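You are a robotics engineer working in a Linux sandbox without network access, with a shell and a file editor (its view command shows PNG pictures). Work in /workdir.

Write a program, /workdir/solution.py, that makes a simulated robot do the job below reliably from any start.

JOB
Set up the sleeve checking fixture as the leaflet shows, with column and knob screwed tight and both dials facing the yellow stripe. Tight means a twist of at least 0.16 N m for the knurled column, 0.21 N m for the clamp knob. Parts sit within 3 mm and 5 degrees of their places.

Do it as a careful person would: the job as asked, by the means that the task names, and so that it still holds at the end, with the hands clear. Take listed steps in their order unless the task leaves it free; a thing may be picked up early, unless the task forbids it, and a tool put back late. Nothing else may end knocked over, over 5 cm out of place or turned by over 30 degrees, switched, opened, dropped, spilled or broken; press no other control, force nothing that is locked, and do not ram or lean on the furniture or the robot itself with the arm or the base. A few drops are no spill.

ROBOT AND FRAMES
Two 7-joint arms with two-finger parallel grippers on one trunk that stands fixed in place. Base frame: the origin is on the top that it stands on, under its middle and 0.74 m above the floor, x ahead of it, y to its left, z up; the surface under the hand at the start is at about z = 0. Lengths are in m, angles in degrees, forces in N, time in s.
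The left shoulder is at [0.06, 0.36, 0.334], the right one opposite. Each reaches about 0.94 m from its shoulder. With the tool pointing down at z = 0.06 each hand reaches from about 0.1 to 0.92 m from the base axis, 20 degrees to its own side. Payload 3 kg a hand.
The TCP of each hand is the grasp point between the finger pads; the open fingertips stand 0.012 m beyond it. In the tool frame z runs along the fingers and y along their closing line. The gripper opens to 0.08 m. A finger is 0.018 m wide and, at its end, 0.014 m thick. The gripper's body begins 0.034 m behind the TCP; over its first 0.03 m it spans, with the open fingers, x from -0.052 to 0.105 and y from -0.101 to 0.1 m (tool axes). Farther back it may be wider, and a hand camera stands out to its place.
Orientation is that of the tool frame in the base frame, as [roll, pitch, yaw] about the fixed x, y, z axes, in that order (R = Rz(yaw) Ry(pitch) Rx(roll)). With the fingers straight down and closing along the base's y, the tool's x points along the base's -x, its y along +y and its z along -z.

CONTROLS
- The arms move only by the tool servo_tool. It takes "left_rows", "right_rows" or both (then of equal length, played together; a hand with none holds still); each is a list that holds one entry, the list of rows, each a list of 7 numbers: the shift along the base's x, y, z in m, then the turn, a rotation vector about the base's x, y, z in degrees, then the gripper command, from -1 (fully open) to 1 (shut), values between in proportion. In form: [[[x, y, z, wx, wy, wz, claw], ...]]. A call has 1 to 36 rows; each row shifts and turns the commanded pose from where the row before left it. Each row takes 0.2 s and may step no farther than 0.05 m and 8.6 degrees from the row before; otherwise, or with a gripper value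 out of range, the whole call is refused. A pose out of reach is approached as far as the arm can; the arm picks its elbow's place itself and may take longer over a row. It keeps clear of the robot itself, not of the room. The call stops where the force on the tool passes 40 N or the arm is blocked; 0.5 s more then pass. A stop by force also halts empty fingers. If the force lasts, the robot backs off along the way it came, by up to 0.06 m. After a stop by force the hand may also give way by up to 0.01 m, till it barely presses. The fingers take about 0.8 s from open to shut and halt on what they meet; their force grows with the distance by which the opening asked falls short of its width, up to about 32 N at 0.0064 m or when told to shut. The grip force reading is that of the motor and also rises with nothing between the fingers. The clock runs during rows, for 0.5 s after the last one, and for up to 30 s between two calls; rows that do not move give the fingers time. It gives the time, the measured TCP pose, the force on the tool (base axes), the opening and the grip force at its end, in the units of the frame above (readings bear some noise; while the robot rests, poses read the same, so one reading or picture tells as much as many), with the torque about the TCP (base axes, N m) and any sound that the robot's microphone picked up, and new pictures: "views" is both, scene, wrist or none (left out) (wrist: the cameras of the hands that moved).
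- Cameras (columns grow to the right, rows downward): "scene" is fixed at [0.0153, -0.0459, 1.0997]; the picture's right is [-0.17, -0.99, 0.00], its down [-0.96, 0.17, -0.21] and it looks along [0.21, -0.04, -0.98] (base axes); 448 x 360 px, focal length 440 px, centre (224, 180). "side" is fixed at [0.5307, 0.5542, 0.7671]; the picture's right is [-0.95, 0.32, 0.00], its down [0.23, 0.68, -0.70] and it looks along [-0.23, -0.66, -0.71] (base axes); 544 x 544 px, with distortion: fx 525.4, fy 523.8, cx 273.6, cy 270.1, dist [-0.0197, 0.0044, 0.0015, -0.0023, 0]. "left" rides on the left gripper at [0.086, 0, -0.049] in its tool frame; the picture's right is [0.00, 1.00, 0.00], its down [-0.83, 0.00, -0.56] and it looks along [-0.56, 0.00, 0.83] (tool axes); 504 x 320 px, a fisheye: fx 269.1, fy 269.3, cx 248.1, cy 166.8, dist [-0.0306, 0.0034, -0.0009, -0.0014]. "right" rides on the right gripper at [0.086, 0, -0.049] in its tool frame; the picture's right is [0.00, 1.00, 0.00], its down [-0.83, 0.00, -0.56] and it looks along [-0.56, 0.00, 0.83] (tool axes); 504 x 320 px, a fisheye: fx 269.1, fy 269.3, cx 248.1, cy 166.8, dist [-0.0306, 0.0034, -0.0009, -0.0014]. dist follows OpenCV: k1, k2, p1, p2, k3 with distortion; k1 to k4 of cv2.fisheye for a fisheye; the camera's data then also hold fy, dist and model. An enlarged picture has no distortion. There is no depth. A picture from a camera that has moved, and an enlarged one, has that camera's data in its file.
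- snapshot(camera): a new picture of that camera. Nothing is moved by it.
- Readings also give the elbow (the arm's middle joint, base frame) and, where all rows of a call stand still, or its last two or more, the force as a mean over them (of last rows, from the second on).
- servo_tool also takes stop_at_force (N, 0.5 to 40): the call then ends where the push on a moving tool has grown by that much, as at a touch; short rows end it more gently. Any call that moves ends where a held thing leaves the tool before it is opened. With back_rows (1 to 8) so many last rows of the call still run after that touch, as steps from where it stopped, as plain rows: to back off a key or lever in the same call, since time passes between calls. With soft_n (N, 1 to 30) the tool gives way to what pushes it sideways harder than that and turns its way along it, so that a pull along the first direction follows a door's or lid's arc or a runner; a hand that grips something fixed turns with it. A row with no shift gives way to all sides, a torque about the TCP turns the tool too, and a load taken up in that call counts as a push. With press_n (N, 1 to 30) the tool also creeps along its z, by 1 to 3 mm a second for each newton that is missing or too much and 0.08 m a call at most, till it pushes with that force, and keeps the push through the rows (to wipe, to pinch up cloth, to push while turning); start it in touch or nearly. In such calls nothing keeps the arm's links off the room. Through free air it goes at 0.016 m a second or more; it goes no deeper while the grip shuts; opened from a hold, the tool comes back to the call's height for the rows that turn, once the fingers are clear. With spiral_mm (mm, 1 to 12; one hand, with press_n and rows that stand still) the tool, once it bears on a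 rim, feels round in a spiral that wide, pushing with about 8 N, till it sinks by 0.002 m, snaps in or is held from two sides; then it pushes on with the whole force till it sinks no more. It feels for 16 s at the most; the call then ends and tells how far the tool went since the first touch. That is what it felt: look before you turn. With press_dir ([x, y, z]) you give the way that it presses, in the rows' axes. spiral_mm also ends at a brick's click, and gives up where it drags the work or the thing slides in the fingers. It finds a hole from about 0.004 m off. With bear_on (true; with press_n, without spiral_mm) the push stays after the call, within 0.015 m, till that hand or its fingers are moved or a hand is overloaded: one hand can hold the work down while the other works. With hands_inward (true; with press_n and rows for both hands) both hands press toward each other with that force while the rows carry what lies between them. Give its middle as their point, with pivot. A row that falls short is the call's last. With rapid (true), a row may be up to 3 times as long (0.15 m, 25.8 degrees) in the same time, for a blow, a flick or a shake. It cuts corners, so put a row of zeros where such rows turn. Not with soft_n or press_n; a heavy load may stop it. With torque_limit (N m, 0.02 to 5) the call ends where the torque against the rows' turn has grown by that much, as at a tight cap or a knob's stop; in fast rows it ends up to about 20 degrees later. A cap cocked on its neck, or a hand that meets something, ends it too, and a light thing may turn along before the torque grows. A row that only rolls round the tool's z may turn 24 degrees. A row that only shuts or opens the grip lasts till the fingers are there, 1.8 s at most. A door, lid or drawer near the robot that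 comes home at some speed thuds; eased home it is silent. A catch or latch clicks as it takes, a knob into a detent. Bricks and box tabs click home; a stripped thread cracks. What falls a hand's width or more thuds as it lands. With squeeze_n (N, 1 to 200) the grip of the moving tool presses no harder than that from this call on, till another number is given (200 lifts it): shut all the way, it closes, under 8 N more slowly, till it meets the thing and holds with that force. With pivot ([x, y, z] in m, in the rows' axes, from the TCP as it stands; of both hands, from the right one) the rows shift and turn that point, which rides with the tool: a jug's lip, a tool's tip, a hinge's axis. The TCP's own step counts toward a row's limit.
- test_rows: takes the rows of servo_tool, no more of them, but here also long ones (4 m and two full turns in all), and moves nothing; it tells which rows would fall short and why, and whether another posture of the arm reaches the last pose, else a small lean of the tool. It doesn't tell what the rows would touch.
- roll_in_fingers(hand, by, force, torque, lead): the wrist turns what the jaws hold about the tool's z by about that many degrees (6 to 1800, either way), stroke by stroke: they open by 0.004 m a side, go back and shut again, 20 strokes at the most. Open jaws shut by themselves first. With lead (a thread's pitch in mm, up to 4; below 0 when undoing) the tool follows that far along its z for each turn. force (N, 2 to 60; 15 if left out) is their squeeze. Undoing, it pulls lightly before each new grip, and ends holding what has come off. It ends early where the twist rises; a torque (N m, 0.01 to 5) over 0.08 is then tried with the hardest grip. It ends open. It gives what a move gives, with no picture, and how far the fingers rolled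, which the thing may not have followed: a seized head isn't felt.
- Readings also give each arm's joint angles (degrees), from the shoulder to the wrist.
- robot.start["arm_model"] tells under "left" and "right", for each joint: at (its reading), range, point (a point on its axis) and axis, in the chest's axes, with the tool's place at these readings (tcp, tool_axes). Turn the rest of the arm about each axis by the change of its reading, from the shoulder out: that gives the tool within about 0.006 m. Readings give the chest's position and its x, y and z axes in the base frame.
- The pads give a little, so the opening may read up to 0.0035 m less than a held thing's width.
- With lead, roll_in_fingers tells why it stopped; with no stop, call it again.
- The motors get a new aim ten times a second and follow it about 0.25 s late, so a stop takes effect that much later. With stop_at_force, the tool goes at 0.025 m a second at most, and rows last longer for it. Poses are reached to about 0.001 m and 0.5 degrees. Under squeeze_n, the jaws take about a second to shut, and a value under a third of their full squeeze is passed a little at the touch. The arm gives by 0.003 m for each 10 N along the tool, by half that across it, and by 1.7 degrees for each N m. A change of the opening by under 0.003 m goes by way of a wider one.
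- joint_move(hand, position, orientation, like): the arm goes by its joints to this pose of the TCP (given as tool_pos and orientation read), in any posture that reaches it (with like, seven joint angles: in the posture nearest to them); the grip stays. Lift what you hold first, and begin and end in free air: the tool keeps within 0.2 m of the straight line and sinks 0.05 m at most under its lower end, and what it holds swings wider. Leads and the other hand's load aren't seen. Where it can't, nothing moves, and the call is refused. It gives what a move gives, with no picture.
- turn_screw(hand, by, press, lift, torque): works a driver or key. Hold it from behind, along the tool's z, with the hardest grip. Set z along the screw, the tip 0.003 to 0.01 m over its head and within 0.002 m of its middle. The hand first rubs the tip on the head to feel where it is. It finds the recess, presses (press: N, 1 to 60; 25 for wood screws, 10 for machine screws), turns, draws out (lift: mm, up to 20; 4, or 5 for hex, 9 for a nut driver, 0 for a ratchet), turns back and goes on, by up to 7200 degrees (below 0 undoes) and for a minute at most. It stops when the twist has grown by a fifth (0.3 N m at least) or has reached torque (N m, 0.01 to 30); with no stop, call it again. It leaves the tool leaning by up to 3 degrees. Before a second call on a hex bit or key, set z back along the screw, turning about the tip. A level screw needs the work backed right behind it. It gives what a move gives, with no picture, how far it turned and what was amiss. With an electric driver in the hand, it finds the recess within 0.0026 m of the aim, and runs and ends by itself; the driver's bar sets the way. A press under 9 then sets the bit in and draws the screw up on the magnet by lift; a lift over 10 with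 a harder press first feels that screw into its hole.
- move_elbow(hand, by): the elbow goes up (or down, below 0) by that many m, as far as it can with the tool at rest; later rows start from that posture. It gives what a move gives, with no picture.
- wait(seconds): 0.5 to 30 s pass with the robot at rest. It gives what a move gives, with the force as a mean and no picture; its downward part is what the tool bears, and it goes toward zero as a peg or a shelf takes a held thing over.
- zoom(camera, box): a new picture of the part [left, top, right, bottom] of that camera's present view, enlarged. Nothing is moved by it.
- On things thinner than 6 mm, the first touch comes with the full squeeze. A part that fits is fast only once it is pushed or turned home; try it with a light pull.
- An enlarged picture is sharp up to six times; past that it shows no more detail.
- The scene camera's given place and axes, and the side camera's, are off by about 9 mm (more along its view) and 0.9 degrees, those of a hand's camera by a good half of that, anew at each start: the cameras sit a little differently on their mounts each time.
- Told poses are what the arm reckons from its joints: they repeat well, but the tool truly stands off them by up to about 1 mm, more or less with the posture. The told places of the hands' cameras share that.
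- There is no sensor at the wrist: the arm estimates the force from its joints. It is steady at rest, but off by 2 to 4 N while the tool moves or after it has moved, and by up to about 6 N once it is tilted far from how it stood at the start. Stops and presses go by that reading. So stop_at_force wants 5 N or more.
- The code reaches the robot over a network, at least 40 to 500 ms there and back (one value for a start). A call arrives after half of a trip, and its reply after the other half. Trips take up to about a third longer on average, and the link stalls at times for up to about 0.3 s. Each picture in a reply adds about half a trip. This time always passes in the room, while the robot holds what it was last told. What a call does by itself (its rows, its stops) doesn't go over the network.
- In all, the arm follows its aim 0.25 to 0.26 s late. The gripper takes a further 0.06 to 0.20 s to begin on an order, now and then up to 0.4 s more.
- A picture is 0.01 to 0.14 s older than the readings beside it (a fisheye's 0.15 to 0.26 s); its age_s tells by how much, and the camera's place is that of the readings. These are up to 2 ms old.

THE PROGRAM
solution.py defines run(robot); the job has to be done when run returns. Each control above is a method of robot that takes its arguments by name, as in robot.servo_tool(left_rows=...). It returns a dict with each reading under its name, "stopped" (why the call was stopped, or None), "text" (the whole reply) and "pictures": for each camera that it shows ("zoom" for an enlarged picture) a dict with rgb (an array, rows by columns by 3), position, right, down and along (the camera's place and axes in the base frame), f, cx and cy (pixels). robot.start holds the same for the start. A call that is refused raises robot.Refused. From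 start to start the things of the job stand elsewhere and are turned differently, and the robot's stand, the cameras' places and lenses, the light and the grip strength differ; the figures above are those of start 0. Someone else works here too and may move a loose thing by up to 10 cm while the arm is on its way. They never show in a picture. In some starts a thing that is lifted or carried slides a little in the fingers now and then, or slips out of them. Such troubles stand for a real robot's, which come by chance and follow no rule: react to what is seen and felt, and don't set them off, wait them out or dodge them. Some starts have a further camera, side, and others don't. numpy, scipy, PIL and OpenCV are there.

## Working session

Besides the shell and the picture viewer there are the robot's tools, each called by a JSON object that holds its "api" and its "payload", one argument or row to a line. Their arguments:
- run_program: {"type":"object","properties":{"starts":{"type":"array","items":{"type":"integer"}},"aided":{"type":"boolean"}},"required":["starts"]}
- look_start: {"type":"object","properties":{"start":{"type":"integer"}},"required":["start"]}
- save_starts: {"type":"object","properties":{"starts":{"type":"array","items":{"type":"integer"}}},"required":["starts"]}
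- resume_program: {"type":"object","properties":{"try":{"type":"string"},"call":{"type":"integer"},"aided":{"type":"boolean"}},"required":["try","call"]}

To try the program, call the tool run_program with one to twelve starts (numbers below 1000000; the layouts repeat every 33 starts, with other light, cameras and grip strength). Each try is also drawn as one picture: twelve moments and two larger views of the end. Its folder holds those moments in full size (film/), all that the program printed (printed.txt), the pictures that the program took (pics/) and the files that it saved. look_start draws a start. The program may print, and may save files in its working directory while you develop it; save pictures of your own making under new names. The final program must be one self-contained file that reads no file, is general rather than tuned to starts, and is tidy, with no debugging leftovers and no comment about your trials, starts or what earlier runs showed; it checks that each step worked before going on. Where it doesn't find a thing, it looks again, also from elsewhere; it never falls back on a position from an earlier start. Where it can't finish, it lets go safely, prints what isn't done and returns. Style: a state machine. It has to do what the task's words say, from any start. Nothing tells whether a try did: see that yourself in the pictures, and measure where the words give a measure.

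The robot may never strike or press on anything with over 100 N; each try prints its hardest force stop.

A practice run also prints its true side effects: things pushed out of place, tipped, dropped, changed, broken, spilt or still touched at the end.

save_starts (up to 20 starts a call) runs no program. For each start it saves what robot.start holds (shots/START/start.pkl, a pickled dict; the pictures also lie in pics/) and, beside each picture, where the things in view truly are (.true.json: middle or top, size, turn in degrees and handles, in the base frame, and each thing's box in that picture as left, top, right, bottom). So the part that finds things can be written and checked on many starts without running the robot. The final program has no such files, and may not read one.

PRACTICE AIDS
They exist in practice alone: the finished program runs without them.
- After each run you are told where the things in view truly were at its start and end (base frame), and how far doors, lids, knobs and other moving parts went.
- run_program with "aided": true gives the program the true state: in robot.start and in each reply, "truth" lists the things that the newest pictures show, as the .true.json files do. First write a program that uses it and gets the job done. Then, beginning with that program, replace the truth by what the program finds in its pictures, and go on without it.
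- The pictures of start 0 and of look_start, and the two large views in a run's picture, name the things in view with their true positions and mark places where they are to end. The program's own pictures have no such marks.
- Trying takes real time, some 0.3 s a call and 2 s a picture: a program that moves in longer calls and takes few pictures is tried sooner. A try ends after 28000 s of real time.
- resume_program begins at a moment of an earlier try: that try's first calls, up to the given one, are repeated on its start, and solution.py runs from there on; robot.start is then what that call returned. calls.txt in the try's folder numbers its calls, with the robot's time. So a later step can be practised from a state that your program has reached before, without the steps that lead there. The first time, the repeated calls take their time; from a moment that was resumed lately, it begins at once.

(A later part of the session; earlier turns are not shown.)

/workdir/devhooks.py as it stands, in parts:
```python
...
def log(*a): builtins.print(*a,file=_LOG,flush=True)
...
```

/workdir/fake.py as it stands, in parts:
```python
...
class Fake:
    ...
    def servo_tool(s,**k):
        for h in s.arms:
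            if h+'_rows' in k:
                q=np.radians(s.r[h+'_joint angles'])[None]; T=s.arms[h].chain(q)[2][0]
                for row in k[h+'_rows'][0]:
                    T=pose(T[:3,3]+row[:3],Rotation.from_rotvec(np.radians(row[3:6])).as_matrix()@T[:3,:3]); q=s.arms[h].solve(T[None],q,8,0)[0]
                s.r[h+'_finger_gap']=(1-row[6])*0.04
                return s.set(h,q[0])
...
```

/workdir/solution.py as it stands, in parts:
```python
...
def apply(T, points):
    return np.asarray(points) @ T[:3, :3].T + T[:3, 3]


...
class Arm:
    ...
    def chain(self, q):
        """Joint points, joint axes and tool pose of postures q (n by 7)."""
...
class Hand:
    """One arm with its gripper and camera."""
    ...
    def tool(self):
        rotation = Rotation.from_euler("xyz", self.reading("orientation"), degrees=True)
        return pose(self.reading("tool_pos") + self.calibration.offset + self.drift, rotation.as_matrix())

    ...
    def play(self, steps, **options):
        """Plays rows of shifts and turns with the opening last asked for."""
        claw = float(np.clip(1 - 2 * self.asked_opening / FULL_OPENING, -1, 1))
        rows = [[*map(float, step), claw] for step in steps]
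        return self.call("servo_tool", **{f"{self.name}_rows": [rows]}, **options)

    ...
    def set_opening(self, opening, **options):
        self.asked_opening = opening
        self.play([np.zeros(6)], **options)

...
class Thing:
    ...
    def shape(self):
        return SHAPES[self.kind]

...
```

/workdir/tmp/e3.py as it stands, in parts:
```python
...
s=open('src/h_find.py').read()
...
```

```bash
cd /workdir; cat devhooks.py; cat src/j_plan.py | sed -n 1,470p
```

```text
import builtins,pickle,time
_LOG=open('log.txt','w')
def log(*a): builtins.print(*a,file=_LOG,flush=True)
PICLOG=[]; _T0=time.time(); _TR={}
NAMES={'rest button':'button','centring spigot':'spigot','guide pillar':'pillar','master sleeve':'sleeve','gauge bridge':'bridge','thick washer':'washer','stem bush':'bush','dial gauge':'dial','knurled column':'column','clamp knob':'knob'}
def CLOCK(job): return f"t={job.cell.hands[0].readings.get('time_s',0):.0f} real={time.time()-_T0:.0f} cpu={time.process_time():.0f}"
def TRUTH(thing):
    m=[(distance(t['centre'],thing.middle),t) for t in _TR.get('t',[]) if NAMES.get(t['name'])==thing.kind]
    if not m: return ''
    t=min(m,key=lambda v:v[0])[1]
    return f"| truth err {((thing.middle-t['centre'])*1e3).round(1)} tilt {t['tilt']} yaw {t['yaw']}"
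_cp=Cell.picture
def _picture(s,hand,target,radius):
    p=_cp(s,hand,target,radius)
    PICLOG.append(dict(hand=hand.name,target=target,readings={k:v for k,v in hand.readings.items() if k.startswith(('left_','right_'))},fix=hand.calibration.mount_fix.copy(),offset=hand.calibration.offset.copy(),
        things=[(t.kind,t.pose.copy(),t.fitted,t is hand.held) for t in s.things],hold=hand.hold,outline=s.outline,truth=_TR.get('t')))
    p.n=len(PICLOG)-1
    pickle.dump(PICLOG,open('piclog.pkl','wb')); return p
Cell.picture=_picture
_run=run
def run(robot):
    z=robot.zoom
    class R:
        def __getattr__(s,n): return getattr(robot,n)
        def zoom(s,**k):
            r=z(**k)
            if r.get('truth'): _TR['t']=r['truth'] if isinstance(r['truth'],list) else r['truth'].get('things',[])
            return r
    try: _run(R())
    except Exception:
        import traceback; log(traceback.format_exc()); raise
    log('END',round(time.time()-_T0))
_call=Hand.call
_TRACE=open('trace.txt','w')
def _c(s,control,**a):
    rows=a.get(s.name+'_rows')
    d={k:v for k,v in a.items() if not k.endswith('_rows') and k not in('like','hand')}
    if rows: d['sum']=(np.sum(rows[0],axis=0)[:6]*[1e3,1e3,1e3,1,1,1]).round(1).tolist(); d['n']=len(rows[0]); d['claw']=round(rows[0][-1][6],2)
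    if 'position' in d: d['position']=np.round(d['position'],3).tolist(); d['orientation']=np.round(d['orientation']).tolist()
    try: r=_call(s,control,**a)
    except Exception as e:
        builtins.print(s.name,control,d,'EXC',e,file=_TRACE,flush=True); log('      exc',s.name,control,str(e)[:150]); raise
    builtins.print(r['time_s'],s.name,control,d,'->',np.round(s.reading('tool_pos'),4).tolist(),s.reading('orientation'),'F',s.reading('wrist_force'),s.reading('wrist_torque'),'gap',s.opening,'q',s.reading('joint angles'),r['stopped'] or '',file=_TRACE,flush=True)
    if r['stopped'] and a.get('stop_at_force',99)>9: log('      stop',r['time_s'],control,d,r['stopped'][:200])
    return r
Hand.call=_c
def EXTRA(r): return {k:v for k,v in r.items() if not k.startswith(('left_','right_','chest','time_s','text','stopped','pictures','truth'))}
_sv=Job.survey
def _survey(s):
    r=_sv(s); pickle.dump(([(t.kind,t.pose) for t in s.cell.things],s.cell.outline),open('things.pkl','wb')); return r
Job.survey=_survey


# ---------------------------------------------------------------- planning a move of a part

HOVER_HEIGHT = 0.128
STAND_OFF = 45 * MM
TILTS = (0, 10, 20, 30, 36, 42, 48, 54, 60, 66, 72, 80, 90, 105, 120, 128, 135, 143, 152, 160, 180)

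# Where a part may be gripped: width in mm, turns of the closing line about the part's z, the greatest tilt about
# that line, heights or points between the pads in mm, and an extra cost
GRIP_SPOTS = {
    "button": [(14, (0,), 180, (18.5, 21.5), 0)],
    "spigot": [(37.2, (0,), 180, (23.5, 29), 0)],
    "column": [(26, (0,), 135, (52, 40, 25), 0)],
    "pillar": [(20, (0,), 135, (62, 48, 35), 0)],
    "sleeve": [(56, (0,), 180, (15, 22), 0)],
    "washer": [(26, (0,), 90, (4.5, 6.8), 0)],
    "knob": [(33, (0,), 180, (9.5, 13.5), 0)],
    "bush": [(20, (0,), 180, (15.5, 18), 0)],
    "bridge": [(28, (90,), 48, [(0, y, 6), (0, y, 9.5)], abs(y) / 9) for y in (0, 14, -14, 36, -36, 56, -56)],
    "dial": [(44, (0, 180), 135, (DIAL_CENTRE,), 0), (18, (90, 270), 60, (DIAL_CENTRE + 8,), 0)],
}

# The points of the pads that may meet the part, as x and z of the tool in mm
PAD_POINTS = [(x, z) for x in (0, -4, 4) for z in (3, 6.5, 9)]
PAD_POINTS_STRAIGHT, PAD_POINTS_TILTED = [(0, 5), (0, 8), (0, 9.6)], [(-6.5, 9.8), (6.5, 9.8)]

# The tilts at which a part may be let go on the table so that it comes to stand or to lie
RESTING_TILTS = {"button": (0, 90, 105, 120), "spigot": (0, 90, 102, 112), "column": (0, 90), "pillar": (0, 90),
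                 "sleeve": (0, 15, 30, 90, 100, 108), "washer": (0, 20, 40), "knob": (0, 15, 30, 90, 102, 112),
                 "bush": (0, 12, 90, 105, 115), "bridge": (0, 60), "dial": (90, 75)}


@dataclass(eq=False)
class Grip:
    """A way to hold a part: the tool's pose in the part's frame, and its tilt from the part's axis."""
    tool: np.ndarray
    width: float
    tilt: float
    cost: float


def grip_families(kind):
    """The grips of a part in families of one direction each, the best families first."""
    families = []
    for width, spins, most, spots, extra in GRIP_SPOTS[kind]:
        tilts = {sign * tilt for tilt in TILTS if tilt <= most for sign in (-1, 1)}
        points = [MM * (spot * Z if np.isscalar(spot) else np.array(spot)) for spot in spots]
        for spin, tilt in itertools.product(spins, tilts):
            direction = turn(Z, spin) @ turn(Y, tilt) @ TOOL_DOWN
            on_pad = PAD_POINTS + (PAD_POINTS_TILTED if tilt else PAD_POINTS_STRAIGHT)
            cost = extra + (5 + abs(tilt) / 15 if tilt else 0)
            family = [Grip(pose(point, direction) @ pose(-MM * np.array([x, 0, z])), width * MM, tilt,
                           cost + 1.2 * rank + abs(x) * (0.15 if tilt else 0.6) + 0.035 * (z - 3) ** 2)
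                      for rank, point in enumerate(points) for x, z in on_pad]
            families.append(sorted(family, key=lambda grip: grip.cost))
    return sorted(families, key=lambda family: family[0].cost)


GRIPS = {kind: grip_families(kind) for kind in GRIP_SPOTS}


def equivalents(kind, T):
    """The poses in which the part fills the same room in the same way."""
    if kind == "dial":
        return T[None]
    if kind == "bridge":
        return np.concatenate([T @ SPINS[::12], T @ flipped(kind) @ SPINS[::12]])
    T = pose(T[:3, 3], axes(T[:3, 2], Z + 0.01 * X))
    return np.concatenate([T @ SPINS, T @ flipped(kind) @ SPINS]) if kind == "washer" else T @ SPINS


@cache
def hand_skin(opening):
    """Points on the hand, corners and edges mostly first, and the distance that each is to keep."""
    parts = [(solid, 5 * MM, 1.5 * MM) for solid in fingers(opening)] + [(solid, 9 * MM, 3.5 * MM) for solid in PALM]
    rows = []
    for solid, spacing, margin in parts:
        points = solid.skin(spacing)
        faces = (np.abs(solid.local(points).T) > solid.half - 1e-9).sum(axis=1)
        rows.append(np.column_stack([points, np.full(len(points), margin), 0.15 ** faces * (faces < 3)]))
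    skin = np.vstack(rows)
    skin = skin[clearance(PALM, skin[:, None, :3]) > -1 * MM]
    skin = skin[np.argsort(skin[:, 4] * np.random.default_rng(0).random(len(skin)))]
    return skin[:, :3], skin[:, 3]


def raised(poses, height):
    poses = np.array(poses)
    poses[..., 2, 3] += height
    return poses


def backed_off(tools, by=STAND_OFF):
    return tools @ pose(-by * Z)


def hovering(tools, balls=HAND_BALLS, least=0.03):
    """The poses above these in which the hand clears all that stands about on the table."""
    lowest = (tools[..., 2, :3] @ balls[:, :3].T - balls[:, 3]).min(axis=-1) + tools[..., 2, 3]
    return raised(tools, np.maximum(HOVER_HEIGHT - lowest, least))


def gaps_of_hand(solids, tools, opening):
    """How much room the hand has to spare at each tool pose, up to 6 mm."""
    points, margins = hand_skin(round(opening, 4))
    gaps = clearance(solids, apply_all(tools, points[:150]), margins[:150], 6 * MM)
    if (gaps > 0).any():
        gaps[gaps > 0] = clearance(solids, apply_all(tools[gaps > 0], points), margins, 6 * MM)
    return gaps


def tightness(solids, tools, opening, way_out):
    """A cost for how near the hand comes to the solids at these tool poses and leaving them; infinite if too near."""
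    costs = np.where(gaps_of_hand(solids, tools, opening) > 0, 0.0, np.inf)
    for by in (6 * MM, 20 * MM):
        free = np.isfinite(costs)
        if free.any():
            gaps = gaps_of_hand(solids, way_out(tools[free], by), opening)
            costs[free] += np.where(gaps > 0, (1 - gaps / (6 * MM)) ** 2, np.inf)
    return costs


def stances(hand, paths, obstacles):
    """For paths of tool poses that end in free air: the best posture at that end, and its cost."""
    q, costs = hand.arm.postures(paths[0])
    count, ways = costs.shape
    q, costs = q.reshape(-1, 7), (costs + hand.reluctance(paths[0])[:, None]).ravel()
    for stage, tools in enumerate(paths):
        live = np.flatnonzero(np.isfinite(costs))
        if len(live) and stage:
            moved, reached = hand.arm.solve(tools[live // ways], q[live], 14, 0.05)
            costs[live] += np.where(reached & (np.abs(moved - q[live]).max(axis=1) < 0.9), hand.arm.strain(moved),
                                    np.inf) / len(paths)
            q[live] = moved
        if len(live):
            room = clearance(obstacles, *hand.arm.balls(q[live], HAND_BALLS[:None if tools is paths[-1] else 0]))
            costs[live] += np.where(room > 8 * MM, 40 * np.maximum(0, 0.03 - room), np.inf)
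    best = costs.reshape(count, ways).argmin(axis=1) + ways * np.arange(count)
    return q[best], costs[best]


@dataclass
class Site:
    """Where a part is taken or left: its possible poses there, and what else is about."""
    shape: Shape
    poses: np.ndarray
    solids: list
    taking: bool = False
    depth: float = 0.0
    drop: float = 0.0
    costs: np.ndarray | float = 0.0
    known: dict = field(default_factory=dict)

    def path(self, tools, grip):
        """From these poses of the tool out to free air."""
        if self.taking:
            return [tools, backed_off(tools), hovering(backed_off(tools))]
        return [tools, hovering(tools, loaded_hand(self.shape, inverse(grip.tool)), self.depth + 0.03)]

    def has_room(self, family):
        """For each pose, whether some grip of the family may have room here."""
        if family[0] not in self.known:
            tools = raised(self.poses @ np.array([grip.tool for grip in family])[:, None], self.drop)
            points, margins = hand_skin(round(family[0].width + 5 * MM, 4))
            room = tools[..., 2, 2] < (-0.3 if self.taking else 0.1)
            room &= (tools[..., 2, :3] @ points.T - margins).min(axis=-1) + tools[..., 2, 3] > 0
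            if room.any():
                room[room] = clearance(self.solids, apply_all(tools[room], points[:150]), margins[:150], MM) > 0
            self.known[family[0]] = room.any(axis=0)
        return self.known[family[0]]

    def reach(self, hand, family, obstacles):
        """For each pose, the cost of the arm's reaching it with a grip of this family."""
        if (hand, family[0]) not in self.known:
            costs, live = np.full(len(self.poses), np.inf), self.has_room(family)
            if live.any():
                costs[live] = stances(hand, self.path(self.poses[live] @ family[0].tool, family[0]), obstacles)[1]
            self.known[hand, family[0]] = costs + self.costs
        return self.known[hand, family[0]]

    def best_way(self, grip, costs):
        """The cost, the tool's pose and the opening of the best way to work here with this grip."""
        best = (np.inf, None, None)
        ways = ([(0.0, slack, cost) for slack, cost in ((8 * MM, 0), (4.5 * MM, 1), (2.5 * MM, 2.5))] if self.taking
                else [(drop, 3 * MM, 600 * drop) for drop in np.arange(0, self.drop + 0.1 * MM, 1.5 * MM)])
        for drop, slack, cost in ways:
            live = np.flatnonzero(costs + cost < best[0])
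            if len(live):
                tools = raised(self.poses[live] @ grip.tool, drop)
                totals = costs[live] + cost + tightness(self.solids, tools, grip.width + 2 * slack,
                                                        backed_off if self.taking else raised)
                if totals.min() < best[0]:
                    best = totals.min(), tools[totals.argmin()], grip.width + 2 * slack
        return best


@dataclass
class Move:
    """A planned move: the tool's poses at the taking and the leaving, and the opening on the way in."""
    hand: Hand
    grip: Grip
    taking: np.ndarray
    opening: float
    target: Site
    leaving: np.ndarray
    cost: float
    failures: int = 0


def in_contact(thing, T, others, heights, slack):
    """The other parts that this one, at pose T, would run into on its way straight up."""
    points = apply(T, thing.shape.skin) + np.array(heights)[:, None, None] * Z
    return [other for other in others if other is not thing and clearance(other.solids(), points).min() < slack]


def taking_site(cell, thing, ignoring=()):
    return Site(thing.shape, equivalents(thing.kind, thing.pose), cell.solids(but=ignoring) + cell.bounds(), True)


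def arm_manages(move, source, obstacles):
    """Whether the arm can follow both ends of the move with this very grip, and get from one to the other."""
    hand, grip = move.hand, move.grip
    (start, one), (goal, other) = (stances(hand, site.path(tool[None], grip), obstacles)
                                   for site, tool in ((source, move.taking), (move.target, move.leaving)))
    carried = loaded_hand(source.shape, inverse(grip.tool))
    return np.isfinite(one + other).all() and Wayfinder(hand, start[0], goal[0], obstacles + [CLUTTER], carried).route()


def plan_move(cell, thing, source, target, families=None, ignoring=()):
    """The best way to take the thing from the source to the target with one grip, or None."""
    obstacles = {hand: cell.obstacles(hand, but=[thing, *ignoring]) for hand in cell.hands}
    best, least = None, np.inf
    for family, hand in itertools.product(families or GRIPS[thing.kind], cell.hands):
        if least < 1.2 * family[0].cost + 2:
            break
        if not (source.has_room(family).any() and target.has_room(family).any()):
            continue
        from_costs = source.reach(hand, family, obstacles[hand]) + 0.7 * cell.is_parked(hand)
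        if not np.isfinite(from_costs).any():
            continue
        to_costs = target.reach(hand, family, obstacles[hand])
        for grip in family:
            if grip.cost + from_costs.min() + to_costs.min() < least:
                from_cost, taking, opening = source.best_way(grip, from_costs)
                cost, leaving, _ = target.best_way(grip, to_costs + from_cost + grip.cost)
                move = Move(hand, grip, taking, opening, target, leaving, cost)
                if cost < least and arm_manages(move, source, obstacles[hand]):
                    best, least = move, cost
    return best


def free_spots(cell, thing, hands):
    """Bare places on the table with room round them, the handiest first; chance varies the choice a little."""
    spots = np.array([(x, y, 0.004) for x in np.arange(0.16, 0.56, 0.02) for y in np.arange(-0.6, 0.61, 0.02)])
    spots = spots[[cell.on_table(spot, thing.shape.radius + 0.05) for spot in spots]]
    solids = [solid for solid in cell.solids(but=[thing]) if solid is not TABLE]
    room = clearance(solids, spots[:, None], thing.shape.radius, 0.1)
    from_feet = {hand: np.linalg.norm(spots - hand.arm.points[0] * [1, 1, 0], axis=1) for hand in cell.hands}
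    costs = (np.linalg.norm(spots - thing.middle, axis=1) - 8 * room
             + 4 * np.maximum(0, 0.38 - np.min(list(from_feet.values()), axis=0))
             + 8 * np.maximum(0, np.min([from_feet[hand] for hand in hands], axis=0) - 0.62))
    chosen = []
    for k in np.argsort(costs + cell.hands[0].random.uniform(0, 0.15, len(costs))):
        if room[k] > 0.012 and len(chosen) < 3 and all(distance(spots[k], other) > 0.1 for other in chosen):
            chosen.append(spots[k] * [1, 1, 0])
    return chosen


def rise(shape, rotation):
    """How high a part's middle is when it touches the table so turned."""
    return -((shape.skin - shape.middle) @ rotation[2]).min()


def poses_on_table(shape, spot, rotations):
    return np.concatenate([pose(spot + rise(shape, R) * Z) @ SPINS @ pose(-R @ shape.middle, R) for R in rotations])


def either_side(tilt):
    return [turn(Y, tilt), turn(Y, -tilt)] if tilt else [np.eye(3)]


def costs_of_lying(cell, thing, spot, solids):
    """For each way to lie at a spot: how far from along its axis the part can then be gripped, and how awkwardly."""
    site = Site(thing.shape, poses_on_table(thing.shape, spot, either_side(90)), solids, True)
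    costs = np.full(len(site.poses), 40.0)
    families = (family for family in GRIPS[thing.kind] if site.has_room(family).any())
    for family, hand in itertools.product(itertools.islice(families, 4), cell.hands):
        reach = site.reach(hand, family, cell.obstacles(hand, but=[thing]))
        costs = np.minimum(costs, reach + abs(family[0].tilt) / 3)
    if thing.kind != "dial":
        costs = np.minimum(costs, np.roll(costs.reshape(2, -1)[::-1], len(SPINS) // 2, axis=1).ravel())
    return costs


def resting_sites(cell, thing, hands, as_held=None):
    """Sites at which the part may be left on the table: standing before lying, flat before leaning.

    Last come those for the given tool pose and hold, with the hand tipped so that the part has least far to topple.
    """
    shape, on_its_head = thing.shape, angle(thing.pose[:3, 2], Z) > 135
    spots, solids = free_spots(cell, thing, hands), cell.solids(but=[thing]) + cell.bounds()
    tilts = [tilt for tilt in RESTING_TILTS[thing.kind] if tilt <= 90 or on_its_head]
    tall = np.ptp(shape.skin[:, 2]) > 0.02
    for tilt, spot in itertools.product([tilt for tilt in tilts if tilt < 45], spots):
        yield Site(shape, poses_on_table(shape, spot, either_side(tilt)), solids,
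                   drop=(1.5 if tall and not tilt else 6) * MM)
    if max(tilts) > 45:
        rated = sorted(((costs_of_lying(cell, thing, spot, solids), spot) for spot in spots), key=lambda v: v[0].min())
        for tilt, (costs, spot) in itertools.product([tilt for tilt in tilts if tilt > 45], rated):
            yield Site(shape, poses_on_table(shape, spot, either_side(tilt)), solids, drop=6 * MM,
                       costs=costs - costs.min())
    if as_held:
        tool, hold = (T[:3, :3] for T in as_held)
        tipped = {degrees: tool @ turn(Y, degrees) @ hold for degrees in range(-60, 61, 15)}
        order = sorted(tipped, key=lambda degrees: rise(shape, tipped[degrees]) + 0.1 * MM * abs(degrees))
        for degrees, spot in itertools.product(order, spots):
            poses = poses_on_table(shape, spot, [tipped[degrees]])
            yield Site(shape, poses, solids, drop=6 * MM, costs=2 * (1 + poses[:, 0, 2]))


def plan_setting_down(cell, thing):
    source = taking_site(cell, thing)
    moves = (plan_move(cell, thing, source, target) for target in resting_sites(cell, thing, cell.hands))
    return next(filter(None, moves), None) or plan_makeshift(cell, thing)


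def pinch_lines(shape):
    """The ways to pinch a solid of a part: the closing line's turn, the width, and the limits of the point pinched."""
    for solid in shape.solids:
        insets = 1.5 * MM + Z * np.clip(solid.half - 7 * MM, 0, 2.5 * MM)
        (x, y, z), widths = solid.half - insets, 2 * solid.half
        yield solid, turn(Z, 90), widths[0], (0, -y * (not solid.round), -z), (0, y * (not solid.round), z)
        low, high = ((0.75 * x, 0, 0), (x, 0, 0)) if solid.round else ((-x, -y, 0), (x, y, 0))
        yield solid, turn(X, 90), widths[2], low, high


def makeshift_grips(cell, thing, solid, line, width, low, high):
    """Finds by trial pinches of this kind for which the hand has room; each with its tool pose and opening.

    A trial holds the point pinched, the spin about the solid's axis, the tilt about the closing line, two small
    turns off that line which the part gives way to, the point of the pad, and the play beside each finger.
    """
    least = np.r_[low, -np.pi * solid.round, -np.pi, -0.26, -0.26, -7.5 * MM, 0, 2.5 * MM]
    most = np.r_[high, np.pi * solid.round, np.pi, 0.26, 0.26, 7.5 * MM, 10.5 * MM, 9 * MM]
    points, margins = hand_skin(round(width, 4))
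    outward = np.outer(np.sign(points[:, 1]) * (margins == margins.min()), Y)
    solids, random = cell.solids() + cell.bounds(), cell.hands[0].random

    def tools(trials, skewed=True):
        spin, tilt, skew = (Rotation.from_rotvec(trials[:, columns] @ np.array(about)).as_matrix()
                            for columns, about in (([3], [Z]), ([4], [Y]), ([5, 6], [skewed * X, skewed * Z])))
        T = np.tile(np.eye(4), (len(trials), 1, 1))
        T[:, :3, :3] = spin @ line @ tilt @ skew
        T[:, :3, 3] = (spin @ trials[:, :3, None] - T[:, :3, :3:2] @ trials[:, 7:9, None])[..., 0]
        return solid.pose @ T

    def rate(trials, count):
        """The room to spare, and a cost for an unsure hold."""
        T = thing.pose @ tools(trials)
        skin = apply_all(T, points[:count] + trials[:, 9, None, None] * outward[:count])
        leeway = np.max([np.minimum(0.2 * hand.arm.roughly_in_reach(T), hand.room_by_stands(skin[:, :200]) - 0.2 * MM)
                         for hand in cell.hands], axis=0)
        gaps = np.min([clearance(solids, skin, margins[:count], 2.5 * MM), -0.05 * (T[:, 2, 2] + 0.3), leeway], axis=0)
        off_middle = np.linalg.norm(apply(solid.pose, trials[:, :3]) - thing.shape.middle, axis=1)
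        return gaps, (100 * np.abs(trials[:, 7]) + 200 * np.maximum(trials[:, 8] - 6 * MM, 0) + 25 * off_middle
                      + 3 * np.hypot(trials[:, 5], trials[:, 6]) - 800 * gaps - 2000 * np.minimum(gaps, 0))

    trials = random.uniform(least, most, (3000, len(least)))
    trials = trials[np.argsort(rate(trials, 150)[1])[:60]]
    gaps, costs = rate(trials, 500)
    for stride in np.geomspace(0.25, 0.02, 70):
        steps = stride * random.normal(size=trials.shape) * (random.random(trials.shape) < 0.4)
        tried = np.clip(trials + steps * np.minimum(most - least, 1.0), least, most)
        new_gaps, new_costs = rate(tried, 500)
        better = new_costs < costs
        trials[better], gaps[better], costs[better] = tried[better], new_gaps[better], new_costs[better]
        worst, good = costs.argmax(), random.choice(np.argsort(costs)[:12])
        if gaps[worst] < 0:
            trials[worst], gaps[worst], costs[worst] = trials[good], gaps[good], costs[good]
    return [(Grip(tool, width, 0.0, cost), thing.pose @ taking, width + 2 * trial[9]) for trial, tool, taking, gap, cost
            in zip(trials, tools(trials, False), tools(trials), *rate(trials, None)) if gap > 0]


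def plan_makeshift(cell, thing):
    """A move that gets a part out of a tight place by whatever can be pinched of it, or None."""
    source, options = taking_site(cell, thing), []
    obstacles = {hand: cell.obstacles(hand, but=[thing]) for hand in cell.hands}
    found = [option for pinch in pinch_lines(thing.shape) if 7.5 * MM < pinch[2] < 60 * MM
             for option in makeshift_grips(cell, thing, *pinch)]
    for hand in cell.hands if found else ():
        reach = stances(hand, source.path(np.array([option[1] for option in found]), None), obstacles[hand])[1]
        options += [(cost + grip.cost, hand, grip, taking, opening) for cost, (grip, taking, opening)
                    in zip(reach, found) if np.isfinite(cost)]
    for cost, hand, grip, taking, opening in sorted(options, key=lambda option: option[0])[:12]:
        if gaps_of_hand(source.solids, np.array([backed_off(taking, by) for by in (6 * MM, 20 * MM)]), opening).min() > -MM:
            for target in resting_sites(cell, thing, [hand], (taking, inverse(grip.tool))):
                leaving = target.best_way(grip, target.reach(hand, [grip], obstacles[hand]))[1]
                move = Move(hand, grip, taking, opening, target, leaving, cost)
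                if leaving is not None and arm_manages(move, source, obstacles[hand]):
                    return move
    return None


def dragging_path(starts, ends):
    """From the ends of drags back to their starts, and out to free air."""
    return [ends, starts, backed_off(raised(starts, 5 * MM)), hovering(backed_off(starts))]


def plan_dragging(cell, thing):
    """A move that sets the shut fingertips on a part and draws it out into the open, or None."""
    skin = apply(thing.pose, thing.shape.skin)
    top = skin[skin[:, 2] > skin[:, 2].max() - 1.5 * MM].mean(axis=0)
    solids = [solid for solid in cell.solids(but=[thing]) + cell.bounds() if solid is not TABLE]
    ways = [span * MM * heading(degrees) for span in (20, 30, 40) for degrees in range(0, 360, 15)]
    ways = [way for way in ways if cell.on_table(top + way, thing.shape.radius + 0.02)
            and clearance(solids, skin + np.linspace(way / 4, way, 4)[:, None] + 3 * MM * Z).min() > 1.5 * MM]
    ways.sort(key=lambda way: -clearance(solids, (top + way + 0.06 * Z)[None], 0, 0.2))
    leans = [turn(Y, tilt) @ TOOL_DOWN for tilt in range(-66, 67, 2)]
    tips = MM * np.array([(-9 * np.sign(R[2, 0].round(3)), 0, 12) for R in leans])
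    tools = np.concatenate([pose(top) @ SPINS @ pose(-R @ tip, R) for R, tip in zip(leans, tips)])
    for way in ways[:4]:
        ends = pose(way) @ tools
        tight = sum(tightness(solids + [TABLE], raised(each, -2 * MM), 0.0, raised) for each in (tools, ends))
        free, moves = np.isfinite(tight), []
        for hand in cell.hands if free.any() else ():
            path = dragging_path(tools[free], ends[free])
            costs = (tight[free] + stances(hand, path, cell.obstacles(hand, but=[thing]))[1]
                     + hand.reluctance(tools[free]) + 4 * tools[free, 2, 2])
            k = costs.argmin()
            moves += [Move(hand, None, tools[free][k], 0.0, None, ends[free][k], costs[k])] * bool(costs[k] < np.inf)
        if moves:
            return min(moves, key=lambda move: move.cost)
    return None


def plan_leaving(cell, hand, site):
    """The tool's pose for leaving the held part at this site, held as it now is, or None."""
    grip = Grip(inverse(hand.hold), hand.held_width, 0.0, 0.0)
    turns = np.linalg.norm(rotation_vector((site.poses @ grip.tool)[:, :3, :3] @ hand.tool[:3, :3].T), axis=1)
    return site.best_way(grip, site.reach(hand, [grip], cell.obstacles(hand)) + 3 * turns)[1]


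def plan_turning(cell, dial, facing):
    """The best way to grip a standing dial by its faces and turn it on the spot to this rotation, or None."""
    source = taking_site(cell, dial)
    others = cell.solids(but=[dial])
    short_way = np.degrees(rotation_vector(facing @ dial.pose[:3, :3].T)[2])
    families = [family for family in GRIPS["dial"] if family[0].width < 0.03 and family[0].tilt == 0]
    moves = []
    for hand, family, degrees in itertools.product(cell.hands, families, (short_way, short_way - 360 * np.sign(short_way))):
        for grip in family[:6]:
            tools = np.array([dial.pose @ pose(rotation=turn(Z, part * degrees)) @ grip.tool
                              for part in np.linspace(1, 0, 9)])
            path = [*tools[:-1, None], *source.path(tools[-1:], grip)]
            cost = stances(hand, path, cell.obstacles(hand))[1]
            cost += tightness(others, tools, grip.width + 6 * MM, raised).max()
            cost, taking, opening = source.best_way(grip, cost + grip.cost + abs(degrees) / 90 + cell.is_parked(hand))
            if taking is not None:
                moves.append((Move(hand, grip, taking, opening, source, tools[0], cost), path, degrees))
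                break
    return min(moves, key=lambda option: option[0].cost, default=None)
```

```bash
cd /workdir; cat > devdrop.py <<'E'
_swing=Hand.swing; _DR={'n':0,'rng':None}
def _sw(s,q):
    if _DR['rng'] is None: _DR['rng']=np.random.default_rng(int(abs(s.lens[0])*1e4)%100000)
    r=_DR['rng']
    if s.held is not None and _DR['n']<3 and r.random()<0.14:
        part=s.posture+r.uniform(0.4,1.0)*(q-s.posture)
        if s.arm.chain(part[None])[2][0][2,3]<0.24 and _swing(s,part):
            _DR['n']+=1; log('   DROP',s.held.kind,apply(s.tool@s.hold,s.held.shape.middle).round(3))
            s.robot.servo_tool(**{s.name+'_rows':[[[0,0,0,0,0,0,-1.0]]*4]})
            s.set_opening(0.0)
            s.play([np.zeros(6)]*3)
    return _swing(s,q)
Hand.swing=_sw
E
cat > build.sh <<'E'
#!/bin/bash
# build.sh dev|drop|final
cd /workdir
if [ "$1" = final ]; then cat src/*.py | grep -v '#dev$' > solution.py; elif [ "$1" = drop ]; then cat src/*.py devhooks.py devdrop.py > solution.py; else cat src/*.py devhooks.py > solution.py; fi
python3 -m py_compile solution.py && wc -l solution.py
E
./build.sh drop
```

```text
2880 solution.py
```

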